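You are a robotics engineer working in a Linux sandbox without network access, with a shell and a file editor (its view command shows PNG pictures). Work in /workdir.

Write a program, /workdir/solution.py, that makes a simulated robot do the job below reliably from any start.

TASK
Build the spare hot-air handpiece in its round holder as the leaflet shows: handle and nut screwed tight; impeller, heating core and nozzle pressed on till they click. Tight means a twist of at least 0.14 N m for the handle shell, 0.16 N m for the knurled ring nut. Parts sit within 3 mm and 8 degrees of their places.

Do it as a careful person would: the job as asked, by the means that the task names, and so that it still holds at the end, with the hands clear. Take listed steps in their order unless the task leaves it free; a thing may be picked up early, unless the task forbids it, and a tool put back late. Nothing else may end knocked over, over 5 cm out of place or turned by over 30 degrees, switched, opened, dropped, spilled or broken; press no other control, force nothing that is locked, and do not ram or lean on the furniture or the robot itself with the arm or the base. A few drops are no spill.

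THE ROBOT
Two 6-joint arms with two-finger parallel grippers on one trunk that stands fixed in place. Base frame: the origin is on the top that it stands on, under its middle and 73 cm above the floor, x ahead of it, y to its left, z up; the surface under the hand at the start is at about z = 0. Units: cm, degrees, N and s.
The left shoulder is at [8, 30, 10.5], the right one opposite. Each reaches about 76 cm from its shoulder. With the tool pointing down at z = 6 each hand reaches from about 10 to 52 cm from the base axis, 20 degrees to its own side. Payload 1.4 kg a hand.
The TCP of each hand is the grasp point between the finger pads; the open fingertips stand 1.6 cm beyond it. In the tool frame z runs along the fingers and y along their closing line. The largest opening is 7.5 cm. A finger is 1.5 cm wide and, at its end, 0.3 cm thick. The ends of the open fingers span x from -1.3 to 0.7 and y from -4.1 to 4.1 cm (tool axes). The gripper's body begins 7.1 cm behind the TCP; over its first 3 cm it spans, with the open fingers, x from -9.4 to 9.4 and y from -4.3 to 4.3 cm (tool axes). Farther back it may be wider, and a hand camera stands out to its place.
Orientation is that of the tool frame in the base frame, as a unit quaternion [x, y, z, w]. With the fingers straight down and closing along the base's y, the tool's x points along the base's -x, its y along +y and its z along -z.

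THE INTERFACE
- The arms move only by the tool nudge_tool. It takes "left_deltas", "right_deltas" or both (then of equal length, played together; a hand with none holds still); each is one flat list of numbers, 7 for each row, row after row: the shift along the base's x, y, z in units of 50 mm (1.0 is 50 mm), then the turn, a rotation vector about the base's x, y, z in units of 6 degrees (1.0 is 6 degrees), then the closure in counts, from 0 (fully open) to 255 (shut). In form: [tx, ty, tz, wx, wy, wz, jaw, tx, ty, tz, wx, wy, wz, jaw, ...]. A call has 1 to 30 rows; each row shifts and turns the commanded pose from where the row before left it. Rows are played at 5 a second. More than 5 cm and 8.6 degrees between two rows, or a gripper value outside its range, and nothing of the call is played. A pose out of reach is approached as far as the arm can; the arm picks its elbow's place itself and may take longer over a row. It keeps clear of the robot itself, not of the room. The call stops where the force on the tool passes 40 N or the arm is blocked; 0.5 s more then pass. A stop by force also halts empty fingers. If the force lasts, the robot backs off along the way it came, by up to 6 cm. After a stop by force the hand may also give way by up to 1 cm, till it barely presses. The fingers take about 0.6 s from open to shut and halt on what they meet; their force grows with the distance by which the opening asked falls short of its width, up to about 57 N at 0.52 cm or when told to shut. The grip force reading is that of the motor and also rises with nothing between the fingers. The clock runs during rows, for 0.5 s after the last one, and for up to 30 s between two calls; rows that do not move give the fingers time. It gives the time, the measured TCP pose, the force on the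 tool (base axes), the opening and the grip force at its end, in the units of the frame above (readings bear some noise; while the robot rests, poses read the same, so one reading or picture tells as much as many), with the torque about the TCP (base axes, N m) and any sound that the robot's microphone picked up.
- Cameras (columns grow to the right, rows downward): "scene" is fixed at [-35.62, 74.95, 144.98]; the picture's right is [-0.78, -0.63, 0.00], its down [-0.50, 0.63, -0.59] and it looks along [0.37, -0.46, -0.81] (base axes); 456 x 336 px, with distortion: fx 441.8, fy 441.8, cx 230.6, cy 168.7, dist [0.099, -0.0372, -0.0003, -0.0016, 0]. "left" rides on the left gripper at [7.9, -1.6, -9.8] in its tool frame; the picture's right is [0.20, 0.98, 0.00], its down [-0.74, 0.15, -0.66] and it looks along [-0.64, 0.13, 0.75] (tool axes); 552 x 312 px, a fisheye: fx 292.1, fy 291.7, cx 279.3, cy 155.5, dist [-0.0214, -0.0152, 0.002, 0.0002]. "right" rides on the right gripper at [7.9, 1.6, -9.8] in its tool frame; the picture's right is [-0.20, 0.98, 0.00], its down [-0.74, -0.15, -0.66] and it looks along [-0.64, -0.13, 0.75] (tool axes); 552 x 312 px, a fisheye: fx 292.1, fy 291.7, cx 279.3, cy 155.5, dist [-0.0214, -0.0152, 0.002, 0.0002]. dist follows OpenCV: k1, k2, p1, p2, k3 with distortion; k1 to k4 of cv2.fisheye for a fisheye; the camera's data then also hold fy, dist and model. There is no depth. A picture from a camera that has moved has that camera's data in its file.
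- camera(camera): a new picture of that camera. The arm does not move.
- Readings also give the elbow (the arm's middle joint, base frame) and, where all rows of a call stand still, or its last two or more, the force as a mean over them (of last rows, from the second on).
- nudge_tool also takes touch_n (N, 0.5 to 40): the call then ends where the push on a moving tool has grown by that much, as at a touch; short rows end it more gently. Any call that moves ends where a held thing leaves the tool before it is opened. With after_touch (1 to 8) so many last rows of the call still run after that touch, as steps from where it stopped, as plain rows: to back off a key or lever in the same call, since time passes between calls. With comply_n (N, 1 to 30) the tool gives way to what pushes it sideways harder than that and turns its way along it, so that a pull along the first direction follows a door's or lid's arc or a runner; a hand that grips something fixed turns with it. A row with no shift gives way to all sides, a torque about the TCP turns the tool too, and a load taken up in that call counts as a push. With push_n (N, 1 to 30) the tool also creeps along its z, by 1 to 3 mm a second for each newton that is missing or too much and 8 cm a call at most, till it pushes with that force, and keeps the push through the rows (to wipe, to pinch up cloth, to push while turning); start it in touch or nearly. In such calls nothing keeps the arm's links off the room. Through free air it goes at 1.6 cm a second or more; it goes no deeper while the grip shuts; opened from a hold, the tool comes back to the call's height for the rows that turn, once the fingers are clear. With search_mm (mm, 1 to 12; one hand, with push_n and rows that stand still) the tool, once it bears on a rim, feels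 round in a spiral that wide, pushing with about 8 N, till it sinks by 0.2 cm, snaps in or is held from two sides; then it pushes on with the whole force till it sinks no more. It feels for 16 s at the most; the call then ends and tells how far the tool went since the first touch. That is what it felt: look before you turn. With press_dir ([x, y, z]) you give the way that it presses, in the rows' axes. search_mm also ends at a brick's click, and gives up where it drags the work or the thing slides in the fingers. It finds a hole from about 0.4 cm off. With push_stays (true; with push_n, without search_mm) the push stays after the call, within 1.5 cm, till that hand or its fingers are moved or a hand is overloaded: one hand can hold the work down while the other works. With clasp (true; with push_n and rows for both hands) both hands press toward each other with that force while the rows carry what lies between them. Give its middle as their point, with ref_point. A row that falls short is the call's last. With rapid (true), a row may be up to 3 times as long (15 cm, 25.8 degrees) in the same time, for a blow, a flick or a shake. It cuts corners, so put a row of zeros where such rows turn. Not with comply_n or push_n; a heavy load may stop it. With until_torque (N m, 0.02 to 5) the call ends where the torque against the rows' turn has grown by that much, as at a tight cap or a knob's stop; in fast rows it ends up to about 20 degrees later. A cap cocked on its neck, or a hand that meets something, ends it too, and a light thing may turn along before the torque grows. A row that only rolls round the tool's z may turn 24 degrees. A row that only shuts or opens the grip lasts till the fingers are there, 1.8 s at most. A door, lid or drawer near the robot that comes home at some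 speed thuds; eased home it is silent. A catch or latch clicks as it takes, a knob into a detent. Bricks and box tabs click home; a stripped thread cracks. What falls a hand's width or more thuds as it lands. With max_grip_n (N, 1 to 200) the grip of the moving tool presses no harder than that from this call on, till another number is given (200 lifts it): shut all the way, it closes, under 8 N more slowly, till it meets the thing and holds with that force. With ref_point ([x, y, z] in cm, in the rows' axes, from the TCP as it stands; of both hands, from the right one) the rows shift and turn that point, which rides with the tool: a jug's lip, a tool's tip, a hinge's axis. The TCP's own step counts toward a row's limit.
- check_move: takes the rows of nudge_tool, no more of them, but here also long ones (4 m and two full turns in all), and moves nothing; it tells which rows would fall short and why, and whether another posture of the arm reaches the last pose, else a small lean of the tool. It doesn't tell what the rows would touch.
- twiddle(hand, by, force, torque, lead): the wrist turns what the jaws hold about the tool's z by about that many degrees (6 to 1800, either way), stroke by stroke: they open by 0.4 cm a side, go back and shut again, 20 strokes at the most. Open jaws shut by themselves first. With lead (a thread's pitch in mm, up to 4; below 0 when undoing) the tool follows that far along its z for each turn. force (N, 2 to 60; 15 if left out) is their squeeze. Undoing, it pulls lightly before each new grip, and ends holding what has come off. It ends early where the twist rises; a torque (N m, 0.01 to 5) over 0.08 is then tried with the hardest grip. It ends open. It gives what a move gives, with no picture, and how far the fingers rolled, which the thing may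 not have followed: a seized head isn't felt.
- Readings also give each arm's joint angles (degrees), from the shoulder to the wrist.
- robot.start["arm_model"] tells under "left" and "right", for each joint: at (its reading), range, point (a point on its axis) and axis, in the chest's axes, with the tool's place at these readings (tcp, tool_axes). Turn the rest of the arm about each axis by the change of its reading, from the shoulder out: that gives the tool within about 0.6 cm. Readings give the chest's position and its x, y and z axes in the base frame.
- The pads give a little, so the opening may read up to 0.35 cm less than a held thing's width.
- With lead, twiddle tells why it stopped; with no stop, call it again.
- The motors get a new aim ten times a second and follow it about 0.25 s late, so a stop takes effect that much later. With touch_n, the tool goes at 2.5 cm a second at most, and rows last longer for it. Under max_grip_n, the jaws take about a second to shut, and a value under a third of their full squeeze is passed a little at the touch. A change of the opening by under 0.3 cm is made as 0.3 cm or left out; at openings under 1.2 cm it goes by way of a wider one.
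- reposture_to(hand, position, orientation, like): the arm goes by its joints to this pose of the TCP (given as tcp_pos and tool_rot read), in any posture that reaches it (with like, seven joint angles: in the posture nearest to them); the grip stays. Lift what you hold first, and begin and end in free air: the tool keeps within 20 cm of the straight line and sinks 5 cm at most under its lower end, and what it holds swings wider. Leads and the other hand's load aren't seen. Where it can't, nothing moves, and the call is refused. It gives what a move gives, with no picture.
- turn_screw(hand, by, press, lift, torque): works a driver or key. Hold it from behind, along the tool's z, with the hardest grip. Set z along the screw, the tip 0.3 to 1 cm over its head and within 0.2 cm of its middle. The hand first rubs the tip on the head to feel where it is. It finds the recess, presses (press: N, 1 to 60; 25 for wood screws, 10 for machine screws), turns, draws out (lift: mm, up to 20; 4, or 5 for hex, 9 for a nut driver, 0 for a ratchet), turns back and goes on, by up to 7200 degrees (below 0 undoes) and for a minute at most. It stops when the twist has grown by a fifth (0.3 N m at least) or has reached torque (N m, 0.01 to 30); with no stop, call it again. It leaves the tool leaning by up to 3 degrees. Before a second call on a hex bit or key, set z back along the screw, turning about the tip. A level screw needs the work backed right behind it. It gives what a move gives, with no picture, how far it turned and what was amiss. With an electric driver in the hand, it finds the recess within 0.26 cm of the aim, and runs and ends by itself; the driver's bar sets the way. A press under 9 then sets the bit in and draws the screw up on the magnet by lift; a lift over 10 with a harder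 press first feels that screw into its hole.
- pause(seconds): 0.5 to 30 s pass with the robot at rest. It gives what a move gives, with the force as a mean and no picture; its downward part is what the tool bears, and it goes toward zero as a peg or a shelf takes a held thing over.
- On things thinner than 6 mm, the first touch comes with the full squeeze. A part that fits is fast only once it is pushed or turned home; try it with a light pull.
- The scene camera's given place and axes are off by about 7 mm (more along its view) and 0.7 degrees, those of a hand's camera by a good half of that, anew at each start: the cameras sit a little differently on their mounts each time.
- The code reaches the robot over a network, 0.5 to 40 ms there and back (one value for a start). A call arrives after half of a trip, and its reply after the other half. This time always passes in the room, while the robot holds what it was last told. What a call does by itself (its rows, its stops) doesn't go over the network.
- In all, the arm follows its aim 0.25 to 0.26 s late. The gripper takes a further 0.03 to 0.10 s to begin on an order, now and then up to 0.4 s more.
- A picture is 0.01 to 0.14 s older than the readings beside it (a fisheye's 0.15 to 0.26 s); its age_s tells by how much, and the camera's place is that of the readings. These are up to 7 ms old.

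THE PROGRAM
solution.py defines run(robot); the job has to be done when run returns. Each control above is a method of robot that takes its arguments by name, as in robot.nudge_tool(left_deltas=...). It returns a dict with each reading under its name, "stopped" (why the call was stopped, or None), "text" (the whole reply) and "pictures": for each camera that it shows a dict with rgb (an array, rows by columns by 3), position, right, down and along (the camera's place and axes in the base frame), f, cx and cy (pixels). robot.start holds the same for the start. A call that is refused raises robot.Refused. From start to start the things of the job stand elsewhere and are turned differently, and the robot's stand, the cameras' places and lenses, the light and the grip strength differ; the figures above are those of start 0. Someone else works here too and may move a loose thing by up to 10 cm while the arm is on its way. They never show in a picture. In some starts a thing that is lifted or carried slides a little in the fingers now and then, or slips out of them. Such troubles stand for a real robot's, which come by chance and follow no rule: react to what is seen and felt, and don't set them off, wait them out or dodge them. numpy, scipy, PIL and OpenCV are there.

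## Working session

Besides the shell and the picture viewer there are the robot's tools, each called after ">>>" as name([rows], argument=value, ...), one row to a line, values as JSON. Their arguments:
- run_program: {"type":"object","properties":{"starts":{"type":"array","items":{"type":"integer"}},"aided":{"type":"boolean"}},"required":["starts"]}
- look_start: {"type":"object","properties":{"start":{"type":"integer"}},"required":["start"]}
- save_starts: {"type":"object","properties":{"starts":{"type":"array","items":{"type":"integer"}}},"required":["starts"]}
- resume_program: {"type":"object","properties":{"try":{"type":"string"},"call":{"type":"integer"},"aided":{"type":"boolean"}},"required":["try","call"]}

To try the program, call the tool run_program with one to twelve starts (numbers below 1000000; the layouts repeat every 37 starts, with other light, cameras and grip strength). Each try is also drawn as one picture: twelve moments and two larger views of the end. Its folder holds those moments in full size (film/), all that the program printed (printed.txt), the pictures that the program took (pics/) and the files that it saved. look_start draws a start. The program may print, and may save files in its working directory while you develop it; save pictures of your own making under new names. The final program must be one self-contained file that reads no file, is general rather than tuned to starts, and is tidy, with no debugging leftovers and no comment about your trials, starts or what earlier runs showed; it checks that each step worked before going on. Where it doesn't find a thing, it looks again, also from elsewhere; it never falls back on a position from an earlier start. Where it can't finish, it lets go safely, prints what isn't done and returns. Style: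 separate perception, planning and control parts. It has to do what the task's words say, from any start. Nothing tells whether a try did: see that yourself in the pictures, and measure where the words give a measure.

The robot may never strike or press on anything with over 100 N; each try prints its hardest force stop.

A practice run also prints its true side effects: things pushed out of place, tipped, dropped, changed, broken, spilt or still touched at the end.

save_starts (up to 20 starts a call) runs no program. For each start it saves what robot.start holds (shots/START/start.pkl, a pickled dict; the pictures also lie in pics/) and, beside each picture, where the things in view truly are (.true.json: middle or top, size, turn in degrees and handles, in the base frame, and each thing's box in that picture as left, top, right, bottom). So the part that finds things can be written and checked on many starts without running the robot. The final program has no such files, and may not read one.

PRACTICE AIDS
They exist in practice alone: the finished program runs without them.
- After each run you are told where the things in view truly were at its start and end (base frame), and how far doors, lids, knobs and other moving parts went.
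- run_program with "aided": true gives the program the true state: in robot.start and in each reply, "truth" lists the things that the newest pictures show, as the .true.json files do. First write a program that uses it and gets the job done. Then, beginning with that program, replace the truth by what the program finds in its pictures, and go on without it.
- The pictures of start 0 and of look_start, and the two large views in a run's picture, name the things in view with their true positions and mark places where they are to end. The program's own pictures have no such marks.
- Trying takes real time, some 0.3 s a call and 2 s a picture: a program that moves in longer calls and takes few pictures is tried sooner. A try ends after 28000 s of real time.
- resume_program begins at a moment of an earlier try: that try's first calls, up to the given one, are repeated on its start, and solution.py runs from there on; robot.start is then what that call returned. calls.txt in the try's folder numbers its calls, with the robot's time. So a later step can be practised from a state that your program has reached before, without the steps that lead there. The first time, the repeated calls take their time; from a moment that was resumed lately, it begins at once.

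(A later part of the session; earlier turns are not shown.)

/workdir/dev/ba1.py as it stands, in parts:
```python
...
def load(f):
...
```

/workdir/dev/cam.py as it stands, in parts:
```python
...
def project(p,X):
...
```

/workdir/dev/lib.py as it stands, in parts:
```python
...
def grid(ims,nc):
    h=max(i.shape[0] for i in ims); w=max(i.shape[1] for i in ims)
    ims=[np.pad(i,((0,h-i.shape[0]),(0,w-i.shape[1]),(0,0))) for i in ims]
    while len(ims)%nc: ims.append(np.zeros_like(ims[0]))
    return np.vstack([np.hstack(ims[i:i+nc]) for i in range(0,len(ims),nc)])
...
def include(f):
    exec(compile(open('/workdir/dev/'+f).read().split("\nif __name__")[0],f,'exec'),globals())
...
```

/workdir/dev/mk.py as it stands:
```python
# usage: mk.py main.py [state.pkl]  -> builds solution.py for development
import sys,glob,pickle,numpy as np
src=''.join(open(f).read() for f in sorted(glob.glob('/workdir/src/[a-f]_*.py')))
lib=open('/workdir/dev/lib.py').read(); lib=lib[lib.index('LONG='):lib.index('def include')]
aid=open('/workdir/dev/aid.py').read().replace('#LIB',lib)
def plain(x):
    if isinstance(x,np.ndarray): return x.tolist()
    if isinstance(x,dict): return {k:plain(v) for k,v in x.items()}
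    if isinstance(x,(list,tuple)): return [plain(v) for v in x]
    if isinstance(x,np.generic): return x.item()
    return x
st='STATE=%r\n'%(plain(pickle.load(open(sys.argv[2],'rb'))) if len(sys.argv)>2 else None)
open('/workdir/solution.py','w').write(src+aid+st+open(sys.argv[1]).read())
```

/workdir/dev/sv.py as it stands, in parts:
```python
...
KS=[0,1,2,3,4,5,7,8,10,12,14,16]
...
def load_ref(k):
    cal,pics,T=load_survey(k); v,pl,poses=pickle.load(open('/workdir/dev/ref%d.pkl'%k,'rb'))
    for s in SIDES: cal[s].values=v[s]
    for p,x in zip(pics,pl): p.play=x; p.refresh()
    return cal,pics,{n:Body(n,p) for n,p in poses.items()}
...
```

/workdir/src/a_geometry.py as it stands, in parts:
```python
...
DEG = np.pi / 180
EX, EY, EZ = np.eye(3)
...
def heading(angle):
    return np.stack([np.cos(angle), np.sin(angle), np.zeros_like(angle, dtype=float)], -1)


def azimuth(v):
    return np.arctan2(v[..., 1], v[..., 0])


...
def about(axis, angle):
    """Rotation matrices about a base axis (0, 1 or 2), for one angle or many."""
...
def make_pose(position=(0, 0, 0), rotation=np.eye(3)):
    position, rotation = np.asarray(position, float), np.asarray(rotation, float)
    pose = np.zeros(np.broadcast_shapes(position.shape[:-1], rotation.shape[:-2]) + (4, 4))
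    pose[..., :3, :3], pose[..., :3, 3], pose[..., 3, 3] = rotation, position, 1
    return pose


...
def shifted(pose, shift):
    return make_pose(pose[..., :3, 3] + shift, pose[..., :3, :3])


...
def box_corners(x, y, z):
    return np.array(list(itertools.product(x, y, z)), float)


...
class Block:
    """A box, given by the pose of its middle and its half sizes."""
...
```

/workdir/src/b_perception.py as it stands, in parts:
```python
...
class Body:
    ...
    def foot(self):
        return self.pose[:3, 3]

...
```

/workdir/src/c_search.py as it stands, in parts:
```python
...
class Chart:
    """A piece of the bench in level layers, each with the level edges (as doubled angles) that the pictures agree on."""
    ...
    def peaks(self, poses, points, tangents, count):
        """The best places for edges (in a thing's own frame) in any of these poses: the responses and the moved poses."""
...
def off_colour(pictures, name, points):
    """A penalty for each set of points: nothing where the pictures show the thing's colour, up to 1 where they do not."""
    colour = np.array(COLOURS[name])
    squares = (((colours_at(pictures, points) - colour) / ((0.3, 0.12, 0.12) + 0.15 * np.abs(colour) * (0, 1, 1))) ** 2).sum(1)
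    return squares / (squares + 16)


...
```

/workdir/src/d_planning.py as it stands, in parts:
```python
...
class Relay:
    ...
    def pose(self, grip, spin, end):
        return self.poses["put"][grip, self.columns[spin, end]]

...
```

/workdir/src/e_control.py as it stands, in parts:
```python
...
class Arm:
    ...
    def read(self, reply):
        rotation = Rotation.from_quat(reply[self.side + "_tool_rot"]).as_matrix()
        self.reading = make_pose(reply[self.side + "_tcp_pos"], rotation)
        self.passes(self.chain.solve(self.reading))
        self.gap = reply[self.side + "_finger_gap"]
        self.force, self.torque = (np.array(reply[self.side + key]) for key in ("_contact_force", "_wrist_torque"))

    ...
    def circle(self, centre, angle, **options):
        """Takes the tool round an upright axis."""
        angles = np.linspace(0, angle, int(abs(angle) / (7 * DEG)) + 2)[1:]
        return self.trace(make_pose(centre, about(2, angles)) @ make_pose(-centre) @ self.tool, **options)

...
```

```bash
cd /workdir; export OMP_NUM_THREADS=1 OPENBLAS_NUM_THREADS=1
cat >> src/c_search.py <<'E'


def find_leaflets(pictures):
    """The leaflets on their stands along the back of the bench: where a sheet's width of paper begins."""
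    xs, ys, ticks = np.arange(26, 68, 0.5), np.arange(-95, 80, 0.5), np.arange(-25, 25.1, 0.5)
    paper = off_colour(pictures, "paper", box_corners(xs, ys, [0])[:, None]).reshape(len(xs), len(ys)) < 0.35
    headings, responses = np.arange(-15, 15.1, 1.5) * DEG, []
    for rotation in about(2, headings):
        depth, side, _ = (box_corners(ticks, ticks, [0]) @ rotation).T.reshape(3, len(ticks), -1)
        sheet = (depth > 0) & (depth < 2.5) & (np.abs(side) < LEAFLET_HALF[1])
        round_it = (depth > -2) & (depth < 2.5) & (np.abs(side) < LEAFLET_HALF[1] + 3) & ~sheet
        responses.append(cv2.filter2D(paper * 1.0, -1, sheet / sheet.sum() - round_it / round_it.sum()))
    best, leaflets = np.max(responses, 0), []
    while best.max() > 0.35:
        i, j = np.unravel_index(best.argmax(), best.shape)
        rotation = about(2, headings[np.array(responses)[:, i, j].argmax()]) @ about(1, LEAFLET_LEAN)
        leaflets.append(Block(make_pose((xs[i], ys[j], 0), rotation) @ make_pose(LEAFLET_HALF * (1, 0, 1)), LEAFLET_HALF))
        best[:, np.abs(ys - ys[j]) < 38] = 0
    return leaflets


def find_trays(chart):
    """The scrap tray, if it is on the chart: the one thing of the neighbour's that stands among the parts."""
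    corners = box_corners((-1, 1), (-1, 1), [2])[[0, 1, 3, 2]] * TRAY_HALF
    sides, share = np.roll(corners, -1, 0) - corners, np.linspace(0.15, 0.85, 12)[:, None, None]
    responses, poses = chart.peaks(make_pose(rotation=about(2, np.arange(0, 180, 5) * DEG)), np.vstack(corners + share * sides),
                                   np.tile(sides, (len(share), 1)), 1)
    print(responses)
    return [Block(shifted(pose, TRAY_HALF * EZ), TRAY_HALF + 0.2) for pose in poses[responses > 0.4]]
E
cat >> src/a_geometry.py <<'E'


LEAFLET_HALF, LEAFLET_LEAN, TRAY_HALF = np.array([4.0, 21, 14.85]), 27 * DEG, np.array([4.0, 5, 0.9])
E
cat > dev/t8.py <<'E'
exec(open('/workdir/dev/lib.py').read()); include('sv.py')
import time
for k in KS:
    cal,pics,B=load_ref(k); t=time.time(); L=find_leaflets(pics); t=time.time()-t
    D=pickle.load(open(sorted(glob.glob('/workdir/runs/*_start%d/sv.pkl'%k))[-1],'rb'))['D']
    print(k,'%.1f'%t,[(*(l.pose@[-4,0,-14.85,1])[:2].round(1).tolist(),round(azimuth(l.pose[:3,1])/DEG-90)) for l in L],{(round(t['centre'][0]-9.65,1),t['centre'][1],t['yaw']+90) for d in D for t in d['truth'] if t['name']=='leaflet'},[b.pose[:2,3] for b in find_trays(Chart(pics,(0,B['holder'].foot[1]-48),(66,B['holder'].foot[1]+48)))])
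    if k==7:
        ims=[]
        for p in pics[4:8]+pics[21:24]+pics[10:11]:
            im=p.rgb[...,::-1].copy()
            for r,z,c in ((6.5,0,(0,0,255)),(6.5,2,(0,255,0)),(4,8,(255,0,0))):
                for u in p.project(r*heading(np.arange(40)*np.pi/20)+z*EZ): cv2.circle(im,tuple(u.astype(int)),1,c,-1)
            for y in (30,-30):
                for u in p.project(box_corners(np.arange(1.5,11,3),(y-4.5,y+4.5),(0,8))): cv2.circle(im,tuple(u.astype(int)),2,(0,255,255),-1)
            ims.append(im[::-1,::-1])
        cv2.imwrite('view/a.png',grid(ims[:6],3))
E
python3 dev/t8.py
```

```text
[0.82]
0 1.1 [(50.5, -3.5, 6), (36.5, -56.0, 0), (46.5, 78.0, 0)] {(50.5, -2.4, 5.0), (39.8, -57.0, 0.0)} [array([ 26.6, -46.4])]
[0.81]
1 1.0 [(36.5, -46.5, 0), (51.5, 2.0, 3), (27.0, -88.5, 0)] {(51.5, 2.4, 3.0), (39.8, -47.0, 0.0)} [array([ 26.4 , -36.39])]
[0.79]
2 1.1 [(52.5, 32.5, 3), (36.5, -26.5, 0)] {(39.8, -27.0, 0.0)} [array([ 26.6 , -16.39])]
[0.82]
3 1.0 [(39.5, -37.5, 0), (46.5, 8.5, 0), (27.0, -92.5, 0)] {(39.8, -37.0, 0.0), (50.1, 21.8, 5.0)} [array([ 26.6 , -26.58])]
[0.81]
4 1.0 [(36.5, -16.5, 0), (46.5, 23.0, 0)] {(40.0, -17.1, 1.0)} [array([26.6 , -6.61])]
[0.82]
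5 1.0 [(39.5, -47.0, 0), (50.5, -2.5, 6), (27.0, -92.0, 0)] {(39.8, -47.0, 0.0), (50.2, -1.5, 6.0)} [array([ 26.6, -36.6])]
[0.81]
7 1.0 [(36.5, -26.5, 0), (47.0, 32.5, 0)] {(39.8, -27.0, 0.0)} [array([ 26.6, -16.6])]
[0.81]
8 1.0 [(52.0, 25.5, -4), (39.5, -27.0, 0), (27.0, -72.0, -3)] {(39.8, -27.0, 0.0)} [array([ 26.6, -16.6])]
[0.82]
10 1.0 [(36.5, -56.5, 0), (47.0, 0.0, -2), (48.0, 72.0, 0)] {(48.8, -6.0, 0.0), (39.8, -57.0, 0.0)} [array([ 26.6 , -46.39])]
[0.83]
12 1.0 [(36.5, -46.5, 0), (46.0, 12.5, 0), (27.5, -89.0, -2)] {(50.0, 6.2, -6.0), (39.8, -47.0, 0.0)} [array([ 26.4 , -36.59])]
[0.83]
14 1.1 [(46.0, -10.5, 0), (36.5, -56.0, 0), (47.5, 79.5, 0)] {(39.8, -57.0, 0.0), (50.0, -9.7, -1.0)} [array([ 26.4 , -46.42])]
[0.82]
16 1.0 [(31.5, -61.5, 0), (43.0, 78.0, 0), (42.0, -3.0, 0)] {(44.2, -16.2, -1.0), (34.8, -62.0, 0.0)} [array([ 21.6, -51.6])]
```

View /workdir/view/a.png

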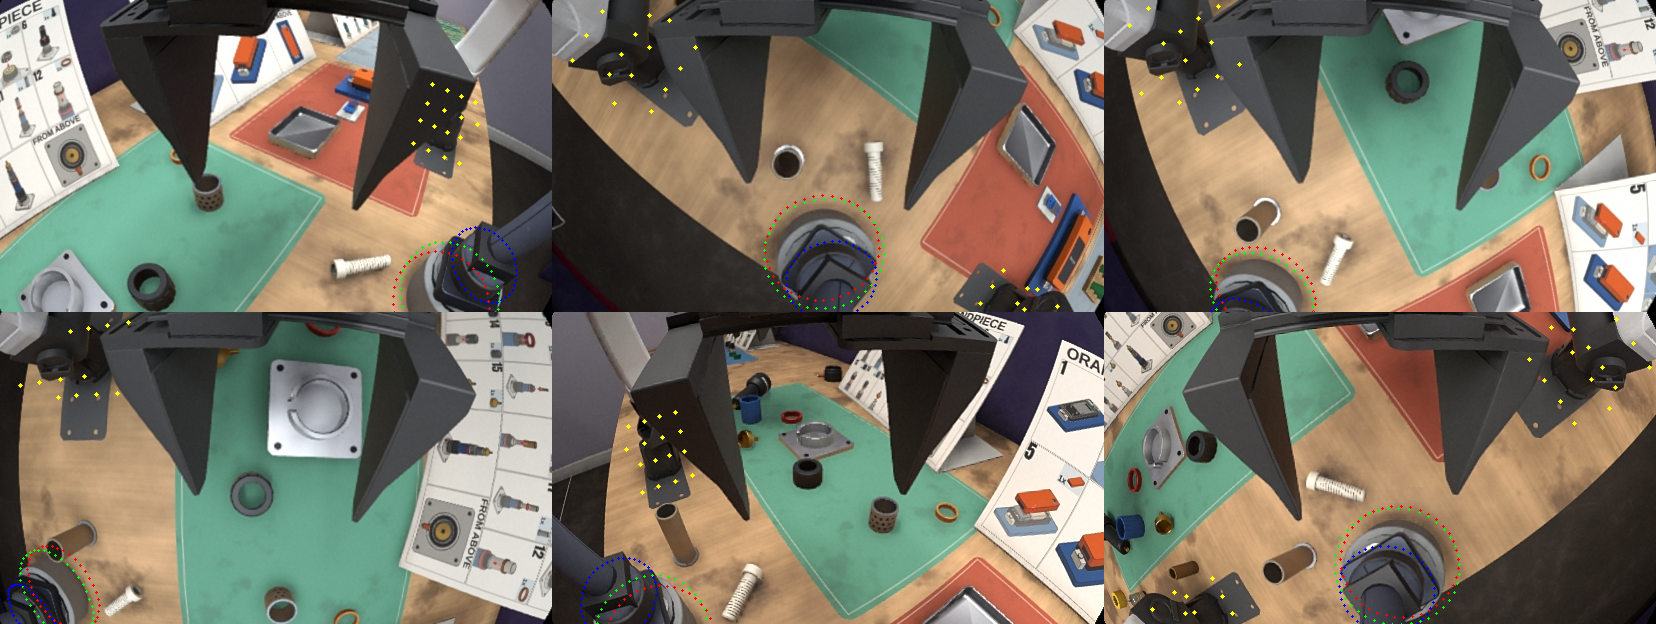

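```bash
cd /workdir; wc -l src/*.py dev/lib.py dev/aid.py dev/mk.py; cat src/a_geometry.py
```

```text
   434 src/a_geometry.py
   430 src/b_perception.py
   266 src/c_search.py
   527 src/d_planning.py
   166 src/e_control.py
   260 src/f_job.py
    39 dev/lib.py
    69 dev/aid.py
    13 dev/mk.py
  2204 total
"""Builds the spare hot-air handpiece in its holder, step by step as the leaflet shows.

The file has four parts: geometry (the robot and the parts), perception, planning and control.
Lengths are in cm, angles in radians unless a name says otherwise, poses are 4 x 4 matrices in the base frame.
"""
import functools
import itertools
from collections import namedtuple

import cv2
import numpy as np
from scipy.optimize import least_squares
from scipy.spatial import ConvexHull
from scipy.spatial.transform import Rotation

# ======================================================================================================================
# Geometry: poses, the arms, the hands and the parts
# ======================================================================================================================

DEG = np.pi / 180
EX, EY, EZ = np.eye(3)
SIDES = ("left", "right")


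def unit(v):
    return v / (np.linalg.norm(v, axis=-1, keepdims=True) + 1e-12)


def wrap(angle):
    return (angle + np.pi) % (2 * np.pi) - np.pi


def heading(angle):
    return np.stack([np.cos(angle), np.sin(angle), np.zeros_like(angle, dtype=float)], -1)


def azimuth(v):
    return np.arctan2(v[..., 1], v[..., 0])


def turn(rotvec):
    return Rotation.from_rotvec(rotvec).as_matrix()


def rotvec_of(matrix):
    return Rotation.from_matrix(matrix).as_rotvec()


def about(axis, angle):
    """Rotation matrices about a base axis (0, 1 or 2), for one angle or many."""
    i, j = (axis + 1) % 3, (axis + 2) % 3
    m = np.zeros(np.shape(angle) + (3, 3))
    m[..., axis, axis] = 1
    m[..., i, i] = m[..., j, j] = np.cos(angle)
    m[..., j, i] = np.sin(angle)
    m[..., i, j] = -m[..., j, i]
    return m


def make_pose(position=(0, 0, 0), rotation=np.eye(3)):
    position, rotation = np.asarray(position, float), np.asarray(rotation, float)
    pose = np.zeros(np.broadcast_shapes(position.shape[:-1], rotation.shape[:-2]) + (4, 4))
    pose[..., :3, :3], pose[..., :3, 3], pose[..., 3, 3] = rotation, position, 1
    return pose


def inverse(pose):
    back = np.swapaxes(pose[..., :3, :3], -1, -2)
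    return make_pose(-(back @ pose[..., :3, 3:])[..., 0], back)


def to_world(pose, points):
    return points @ np.swapaxes(pose[..., :3, :3], -1, -2) + pose[..., None, :3, 3]


def to_local(pose, points):
    return (points - pose[:3, 3]) @ pose[:3, :3]


def shifted(pose, shift):
    return make_pose(pose[..., :3, 3] + shift, pose[..., :3, :3])


def nudged(pose, twist):
    """The pose shifted by twist[:3] and turned about its own origin by twist[3:], both in base axes."""
    return make_pose(pose[:3, 3] + twist[:3], turn(twist[3:]) @ pose[:3, :3])


def twist_between(a, b):
    return np.r_[b[:3, 3] - a[:3, 3], rotvec_of(b[:3, :3] @ a[:3, :3].T)]


def swing(a, b):
    """The smallest rotation that takes the unit vector a to b."""
    axis = np.cross(a, b)
    if np.linalg.norm(axis) < 1e-9:
        return np.eye(3) if a @ b > 0 else turn(np.pi * unit(np.cross(a, [0.3, 0.9, 0.1])))
    return turn(unit(axis) * np.arctan2(np.linalg.norm(axis), a @ b))


def angle_between(a, b):
    return np.arccos(np.clip(unit(a) @ unit(b), -1, 1))


TOOL_DOWN = np.diag([-1.0, 1.0, -1.0])
SPINS = make_pose(rotation=about(2, np.arange(24) * 15 * DEG))


class Chain:
    """One arm as its motors see it: a base turn, three parallel pitch joints, a sideways tilt and a roll."""

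    USED = [0, 1, 3, 4, 5, 6]
    ZERO_DEG = np.array([0, 0, 90, 90, 90, 0.0])
    AXES = np.array([EZ, EY, EY, EY, EX, EZ])
    STIFFNESS = np.array([8000, 8000, 8000, 1000, 1000, 1000.0])  # N cm per radian that the command is ahead

    def __init__(self, model, chest):
        points, axes = np.array(model["point"])[self.USED] + chest, unit(np.array(model["axis"])[self.USED])
        tcp = np.array(model["tcp"]) + chest
        for i, angle in enumerate((self.ZERO_DEG - np.array(model["at"])[self.USED]) * DEG):
            r = turn(axes[i] * angle)
            points[i + 1:], axes[i + 1:] = (points[i + 1:] - points[i]) @ r.T + points[i], axes[i + 1:] @ r.T
            tcp = r @ (tcp - points[i]) + points[i]
        sign = np.sign((axes * self.AXES).sum(1))
        self.limits = np.sort(sign[:, None] * (np.array(model["range"])[self.USED] - self.ZERO_DEG[:, None]), 1) * DEG
        self.base = points[0] * [1, 1, 0]
        wrist = np.array([points[3, 0], 0, points[4, 2]])
        flat = [1, 0, 1]
        self.links = np.diff([self.base * flat, points[1] * flat, points[2] * flat, points[3] * flat, wrist, wrist,
                              tcp * flat], axis=0)

    def frames(self, q):
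        """The frames that the six joints carry, and the tool's pose last; shape (..., 7, 4, 4)."""
        q = np.asarray(q)
        rotation, position, out = np.eye(3), self.base, []
        for i, axis in enumerate((2, 1, 1, 1, 0, 2)):
            rotation = rotation @ about(axis, q[..., i])
            out.append(make_pose(position, rotation))
            position = position + rotation @ self.links[i]
        return np.stack(out + [make_pose(position, rotation @ TOOL_DOWN)], -3)

    def tool(self, q):
        return self.frames(q)[..., 6, :, :]

    @classmethod
    def axes_of(cls, frames):
        return (frames[..., :6, :3, :3] @ cls.AXES[..., None])[..., 0]

    def levers(self, q, point):
        """The lever about each joint of a downward force at a point (tool axes)."""
        frames = self.frames(q)
        arms = to_world(frames[..., 6, :, :], np.atleast_2d(point)) - frames[..., :6, :3, 3]
        return (np.cross(arms, -EZ) * self.axes_of(frames)).sum(-1)

    def softness(self, q, point):
        """How far below a point (tool axes) the command has to be for each newton that it presses down with."""
        return (self.levers(q, point) ** 2 / self.STIFFNESS).sum(-1)

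    def solve(self, pose):
        """Joint angles for tool poses; a pose beyond the arm's length gives a straight elbow."""
        rotation = pose[..., :3, :3] @ TOOL_DOWN
        wrist = pose[..., :3, 3] - rotation @ self.links[5] - self.base
        q1 = azimuth(wrist)
        m = about(2, -q1) @ rotation
        pitch = np.arctan2(m[..., 0, 2], m[..., 2, 2])
        q5, q6 = np.arcsin(np.clip(-m[..., 1, 2], -1, 1)), np.arctan2(m[..., 1, 0], m[..., 1, 1])
        x = np.hypot(wrist[..., 0], wrist[..., 1]) - self.links[0, 0] - self.links[3, 2] * np.sin(pitch)
        z = wrist[..., 2] - self.links[0, 2] - self.links[3, 2] * np.cos(pitch)
        upper, fore = np.linalg.norm(self.links[1:3], axis=1)
        lean_upper, lean_fore = np.arctan2(self.links[1:3, 0], self.links[1:3, 2])
        bend = np.arccos(np.clip((x * x + z * z - upper ** 2 - fore ** 2) / (2 * upper * fore), -1, 1))
        q2 = np.arctan2(x, z) - np.arctan2(fore * np.sin(bend), upper + fore * np.cos(bend)) - lean_upper
        q3 = bend + lean_upper - lean_fore
        return np.stack([q1, q2, q3, wrap(pitch - q2 - q3), q5, q6], -1)

    def room(self, q):
        """How far the joint nearest to an end of its range is from it; a nearly straight elbow counts as an end."""
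        low = np.maximum(self.limits[:, 0], [-np.inf, -np.inf, -62 * DEG, -np.inf, -np.inf, -np.inf])
        return np.minimum(q - low, self.limits[:, 1] - q).min(-1)


LINK_RADIUS = 3.6


def link_spheres(frames):
    """The middles of spheres (of LINK_RADIUS) along an arm, from its base to its wrist."""
    joints, spheres = frames[..., :5, :3, 3], []
    for i, count in enumerate((3, 5, 5, 3)):
        share = np.linspace(0, 1, count + 1)[1:, None]
        spheres.append(joints[..., i:i + 1, :] * (1 - share) + joints[..., i + 1:i + 2, :] * share)
    return np.concatenate(spheres, -2)


def box_corners(x, y, z):
    return np.array(list(itertools.product(x, y, z)), float)


class Hull:
    """A convex piece of the hand: its faces hide things, points on its skin are checked for collisions."""

    def __init__(self, corners, spacing):
        self.corners = np.array(corners, float)
        hull = ConvexHull(self.corners)
        self.planes = np.unique(hull.equations.round(5), axis=0)
        skin = []
        for triangle in self.corners[hull.simplices]:
            n = int(np.ceil(np.linalg.norm(triangle - np.roll(triangle, 1, 0), axis=1).max() / (spacing / 2)))
            weights = np.array([(i, j, n - i - j) for i in range(n + 1) for j in range(n + 1 - i)]) / n
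            skin.extend(weights @ triangle)
        kept = self.corners
        for point in skin:
            if np.linalg.norm(kept - point, axis=1).min() > spacing * 0.8:
                kept = np.vstack([kept, point])
        self.skin = kept

    def hides(self, eye, points, margin):
        """Whether the straight lines from the eye to the points pass through the hull, grown by margin."""
        at_eye = self.planes[:, :3] @ eye + self.planes[:, 3] - margin
        rate = (points - eye) @ self.planes[:, :3].T
        cross = -at_eye / np.where(np.abs(rate) < 1e-9, 1e-9, rate)
        return np.where(rate < 0, cross, 0).max(1) < np.minimum(np.where(rate >= 0, cross, 1).min(1), 1)


# A finger in tool axes, with y counted outward from its pad.
FINGER_TIP = Hull([(0.58, 0, 1.58), (-0.67, 0, 1.55), (0.62, 0.24, 1.6), (-0.67, 0.24, 1.55), (0.58, 0.1, -1),
                   (0.6, 0.72, -1), (-2.85, 0.1, -1), (-2.85, 0.72, -1)], 0.5)
FINGER_ROOT = Hull([(0.58, 0.1, -1), (0.6, 0.72, -1), (-2.85, 0.1, -1), (-2.85, 0.72, -1), (0.7, 2.25, -4.9),
                    (-6.3, 2.25, -4.9), (0.7, 2.5, -7.2), (0.6, 0.3, -7.2), (-8.6, 0.3, -7.2), (-8.6, 2.5, -7.2)], 1.3)
FINGER_EDGES = {"outer": [((0.66, 0.21, 1.6), (0.6, 0.715, -1.0)), ((0.6, 0.715, -1.0), (0.68, 2.23, -4.9))],
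                "far": [((-0.67, -0.025, 1.51), (-5.17, 0.19, -3.7)), ((0.54, -0.03, 1.55), (-0.67, -0.025, 1.51))],
                "near": [((0.54, -0.03, 1.55), (0.515, 0.3, -5.3))]}
HAND_BODY = Hull(box_corners((-9.4, 0.9), (-4.6, 4.6), (-6.6, -10)), 2.0)
HAND_WRIST = Hull([(3.1 * np.cos(a) - 4.4, 3.1 * np.sin(a), z) for a in np.arange(8) * np.pi / 4 for z in (-9, -20)], 2.5)
CAMERA_HEAD = {side: Hull(box_corners((6.6, 9.8), (y - 1.9, y + 1.9), (-8.6, -12.6)), 1.8)
               for side, y in zip(SIDES, (-1.6, 1.6))}
CAMERA_STALK = Hull(box_corners((-2, 8), (-1, 1), (-10.6, -12.6)), 2.0)
CAMERA_MOUNT = {side: make_pose((7.865, -1.643 * s, -9.813), Rotation.from_matrix(
    [[0.203 * s, -0.7387, -0.6428], [0.9792, 0.1528 * s, 0.1336 * s], [-0.0005 * s, -0.6565, 0.7543]]).as_matrix())
    for side, s in zip(SIDES, (1, -1))}
OPEN_GAP = 7.5


def finger_frames(gap):
    """From a finger's own axes to the tool's; the second finger is the mirror image of the first."""
    return [make_pose((0, s * gap / 2, 0), np.diag([1, s, 1])) for s in (1, -1)]


class Block:
    """A box, given by the pose of its middle and its half sizes."""

    def __init__(self, pose, half):
        self.pose, self.half = pose, np.array(half, float)
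        self.bounds = pose[:3, 3] + np.outer((-1, 1), np.abs(pose[:3, :3]) @ self.half)

    def distance(self, points):
        beyond = np.abs(to_local(self.pose, points)) - self.half
        return np.linalg.norm(np.maximum(beyond, 0), axis=-1) + np.minimum(beyond.max(-1), 0)


class Shape:
    """A solid of revolution about z, from a profile of (radius, height) corners.

    A part that is not quite round has a block on it, and marks: further edges, as points and tangents.
    """

    CELL = 0.02

    def __init__(self, profile, block=None, marks=None):
        self.profile, self.block, self.marks = np.array(profile, float), block, marks
        self.radius, self.height = self.profile.max(0)
        self.span = self.radius if block is None else np.linalg.norm(np.abs(block.bounds[:, :2]).max(0))
        self.reach = np.hypot(self.span, self.height / 2)
        solid = np.zeros((int(self.height / self.CELL) + 12, int(self.radius / self.CELL) + 8), np.uint8)
        cv2.fillPoly(solid, [np.round((self.profile / self.CELL + (0, 5)) * 16).astype(np.int32)], 1, shift=4)
        self.solid = cv2.erode(solid, np.ones((3, 3), np.uint8), borderValue=1).astype(bool)
        self.apart = cv2.distanceTransform(1 - solid, cv2.DIST_L2, 5) * self.CELL

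    def distance(self, points):
        cell = np.stack([points[..., 2] / self.CELL + 5, np.hypot(points[..., 0], points[..., 1]) / self.CELL], -1)
        inside = np.clip(cell, 0, np.array(self.apart.shape) - 1)
        index = np.round(inside).astype(int)
        distance = np.hypot(self.apart[index[..., 0], index[..., 1]], np.linalg.norm(cell - inside, axis=-1) * self.CELL)
        return distance if self.block is None else np.minimum(distance, self.block.distance(points))

    def skin(self):
        """Points on the outside, about a centimetre apart."""
        spokes = heading(np.arange(10) * np.pi / 5)
        heights = np.linspace(0, self.height, int(self.height / 1.3) + 2)
        points = [self.radius_at(h - 0.1, h + 0.1) * spokes + h * EZ for h in heights]
        if self.block is not None:
            points.append(to_world(self.block.pose, box_corners(*[(-1, 1)] * 3) * self.block.half))
        return np.vstack(points)

    def bulk(self):
        """Points spread evenly through the solid."""
        heights, radii = ((np.argwhere(self.solid) - (5, 0)) * self.CELL).T
        picks = np.searchsorted(np.cumsum(radii) / radii.sum(), np.linspace(0.01, 0.99, 80))
        return radii[picks, None] * heading(np.arange(80) * 2.4) + heights[picks, None] * EZ

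    def hides(self, eye, points):
        """Whether the solid lies between the eye and the points (all in its own frame)."""
        ray = unit(eye - points)
        a = (ray[:, :2] ** 2).sum(1) + 1e-9
        b = (points[:, :2] * ray[:, :2]).sum(1) / a
        root = np.sqrt(np.maximum(b * b - ((points[:, :2] ** 2).sum(1) - self.radius ** 2) / a, 0))
        ends = (np.array([0, self.height]) - points[:, 2:]) / (ray[:, 2:] + 1e-9)
        near = np.maximum(np.maximum(-b - root, ends.min(1)), 0.03)
        far = np.minimum(np.minimum(-b + root, ends.max(1)), np.linalg.norm(eye - points, axis=1))
        hidden = far > near
        steps = near[hidden, None] + (far - near)[hidden, None] * np.linspace(0, 1, 48) ** 1.3
        p = points[hidden, None] + steps[..., None] * ray[hidden, None]
        rows = np.clip(p[..., 2] / self.CELL + 5.5, 0, len(self.solid) - 1).astype(int)
        columns = np.minimum(np.hypot(p[..., 0], p[..., 1]) / self.CELL + 0.5, self.solid.shape[1] - 1).astype(int)
        hidden[hidden] = self.solid[rows, columns].any(1)
        return hidden

    def outline(self, eye, step):
        """Points and tangents on the rims and side contours that the eye can see."""
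        points, tangents = [], []
        for before, (r, h), after in zip(np.roll(self.profile, 1, 0), self.profile, np.roll(self.profile, -1, 0)):
            if r < 0.1:
                continue
            dr, dh = after - (r, h)
            if (r - before[0]) * dh - (h - before[1]) * dr > -1e-9 or dh > 0.3:
                count = max(8, int(2 * np.pi * r / step))
                spokes = heading(np.arange(count) * 2 * np.pi / count)
                points.append(r * spokes + h * EZ)
                tangents.append(spokes @ about(2, np.pi / 2).T)
            cosine = (r + dr / dh * (eye[2] - h)) / (np.hypot(eye[0], eye[1]) + 1e-9) if dh > 0.3 else 1
            if abs(cosine) < 1:
                count = max(2, int(dh / step))
                share = (np.arange(count)[:, None] + 0.5) / count
                for spoke in heading(azimuth(eye) + np.array([1, -1]) * np.arccos(cosine)):
                    points.append((r + share * dr) * spoke + (h + share * dh) * EZ)
                    tangents.append(np.tile(unit(dr * spoke + dh * EZ), (count, 1)))
        if self.marks is not None:
            every = max(1, int(step / 0.2))
            points.append(self.marks[0][::every])
            tangents.append(self.marks[1][::every])
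        points, tangents = np.vstack(points), np.vstack(tangents)
        seen = ~self.hides(eye, points)
        return points[seen], tangents[seen]

    def radius_at(self, low, high):
        """The largest radius between two heights."""
        rows = self.solid[max(int(low / self.CELL) + 5, 0):max(int(high / self.CELL) + 6, 1)]
        return (np.flatnonzero(rows.any(0)).max() + 1) * self.CELL if rows.any() else 0.0


def tube(outer, inner, height, chamfer=0.12):
    return [(inner + chamfer, 0), (outer, 0), (outer, height), (inner + chamfer, height), (inner, height - chamfer),
            (inner, chamfer)]


PLATE_HALF, PLATE_TOP, BOLT_OFFSET, BOLT_RADIUS = 5.2, 0.8, 4.2, 0.42
BOLTS = box_corners((-BOLT_OFFSET, BOLT_OFFSET), (-BOLT_OFFSET, BOLT_OFFSET), (PLATE_TOP + 0.03,))


def holder_marks():
    """The edges of the holder's plate and of its four bolt heads."""
    along = np.arange(-4.2, 4.21, 0.2)[:, None]
    spokes, sides = heading(np.arange(15) * 2 * np.pi / 15), heading(np.arange(4) * np.pi / 2)
    quarter = about(2, np.pi / 2)
    points = [PLATE_HALF * s + along * (quarter @ s) + PLATE_TOP * EZ for s in sides]
    tangents = [np.tile(quarter @ s, (len(along), 1)) for s in sides]
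    return (np.vstack(points + [bolt + BOLT_RADIUS * spokes for bolt in BOLTS]),
            np.vstack(tangents + [spokes @ quarter.T] * 4))


STUB_HEIGHT, STUB_RADIUS = 1.2, 0.52


def stub_marks():
    """The two sides of the drum's cable stub, as seen from above."""
    points = box_corners(np.arange(2.9, 4.2, 0.1), (-STUB_RADIUS, STUB_RADIUS), (STUB_HEIGHT,))
    return np.vstack([points[::2], points[1::2]]), np.tile(EX, (len(points), 1))


PROFILES = {
    "holder": [(2.7, 0.8), (3.38, 0.8), (3.38, 2.8), (2.9, 2.8), (2.7, 2.58)],
    "drum": [(0, 0), (2.64, 0), (2.64, 3.15), (2.44, 3.15), (2.44, 3.88), (2.36, 4.0), (2.24, 4.0), (2.2, 0.4),
             (1.55, 0.4), (1.55, 1.42), (1.37, 1.42), (1.22, 1.27), (1.22, 0.4), (0, 0.4)],
    "motor": [(0, 0), (1.19, 0), (1.19, 3.96), (0.42, 4.0), (0.2, 4.05), (0.19, 5.2), (0, 5.2)],
    "damper": [(1.37, 0), (1.95, 0), (2.1, 0.15), (2.1, 2.65), (1.95, 2.8), (1.37, 2.8), (1.22, 2.65), (1.22, 0.15)],
    "impeller": [(0.2, 0), (1.95, 0), (1.95, 1.4), (1.47, 1.4), (1.47, 0.2), (0.5, 0.2), (0.5, 1.4), (0.2, 1.4)],
    "handle": [(2.55, 0), (2.82, 0), (2.83, 3.4), (2.1, 4.65), (1.7, 4.65), (1.7, 11.2), (1.63, 11.3), (1.63, 12.2),
               (0.3, 12.2), (0.3, 13.1), (0, 13.1), (0, 4), (2.5, 3)],
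    "sleeve": tube(2.11, 1.72, 5.0),
    "trim": tube(2.2, 1.72, 1.2),
    "core": [(0.35, 0), (1.01, 0), (1.01, 1.0), (0.7, 1.0), (0.7, 6.3), (0.58, 6.4), (0, 6.4), (0, 1), (0.35, 1)],
    "mica": [(0.74, 0), (1.0, 0), (1.0, 5.0), (0.74, 5.0)],
    "barrel": [(1.06, 0), (1.62, 0), (1.62, 0.2), (1.28, 0.2), (1.28, 7.37), (1.06, 7.4)],
    "insulator": [(1.32, 0), (1.62, 0), (1.62, 0.8), (1.32, 0.8)],
    "nut": [(1.7, 0), (2.13, 0), (2.14, 2.42), (1.92, 2.7), (1.32, 2.7), (1.32, 2.2), (1.7, 2.2)],
    "guard": tube(1.68, 1.32, 3.2, 0.1),
    "nozzle": [(1.35, 0), (1.55, 0), (1.55, 1.35), (0.38, 2.6), (0.38, 3.7), (0, 3.7), (0, 2.2), (1.35, 1.2)],
}
EXTRAS = {"holder": (Block(make_pose((0, 0, PLATE_TOP / 2)), (PLATE_HALF, PLATE_HALF, PLATE_TOP / 2)), holder_marks()),
          "drum": (Block(make_pose((3.6, 0, STUB_HEIGHT)), (1.05, STUB_RADIUS, STUB_RADIUS)), stub_marks())}
SHAPES = {name: Shape(profile, *EXTRAS.get(name, ())) for name, profile in PROFILES.items()}


def resting(name, tilt):
    """The pose of a part that touches the bench at this tilt (0 is upright), with its middle over the origin."""
    shape, rotation = SHAPES[name], about(1, tilt)
    lowest = (shape.profile @ (-abs(np.sin(tilt)), np.cos(tilt))).min(initial=0)
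    return make_pose(-rotation[:, 2] * (shape.height / 2, 0, 0) - lowest * EZ, rotation)


def lying_tilt(name):
    """The tilt at which a part lies on its side: that of the longest flank of its hull."""
    profile = SHAPES[name].profile
    corners = profile[ConvexHull(profile).vertices]
    flanks = np.roll(corners, -1, 0) - corners
    return azimuth(flanks[flanks[:, 1].argmax()])


def lowest_point(name, pose):
    profile, downhill = SHAPES[name].profile, unit(-pose[2, :3] * (1, 1, 0))
    points = to_world(pose, profile[:, :1] * downhill + profile[:, 1:] * EZ)
    return points[points[:, 2].argmin()]


def settled(name, pose):
    """The pose that a part tips into when it is let go just above the bench."""
    tilt = angle_between(pose[:3, 2], EZ)
    tilt = 0 if tilt < 45 * DEG else np.pi if tilt > 150 * DEG else lying_tilt(name)
    pivot, axis = lowest_point(name, pose), np.sin(tilt) * heading(azimuth(pose[:3, 2])) + np.cos(tilt) * EZ
    pose = make_pose(pivot, swing(pose[:3, 2], axis)) @ make_pose(-pivot) @ pose
    return shifted(pose, -lowest_point(name, pose)[2] * EZ)


LEAFLET_HALF, LEAFLET_LEAN, TRAY_HALF = np.array([4.0, 21, 14.85]), 27 * DEG, np.array([4.0, 5, 0.9])
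```

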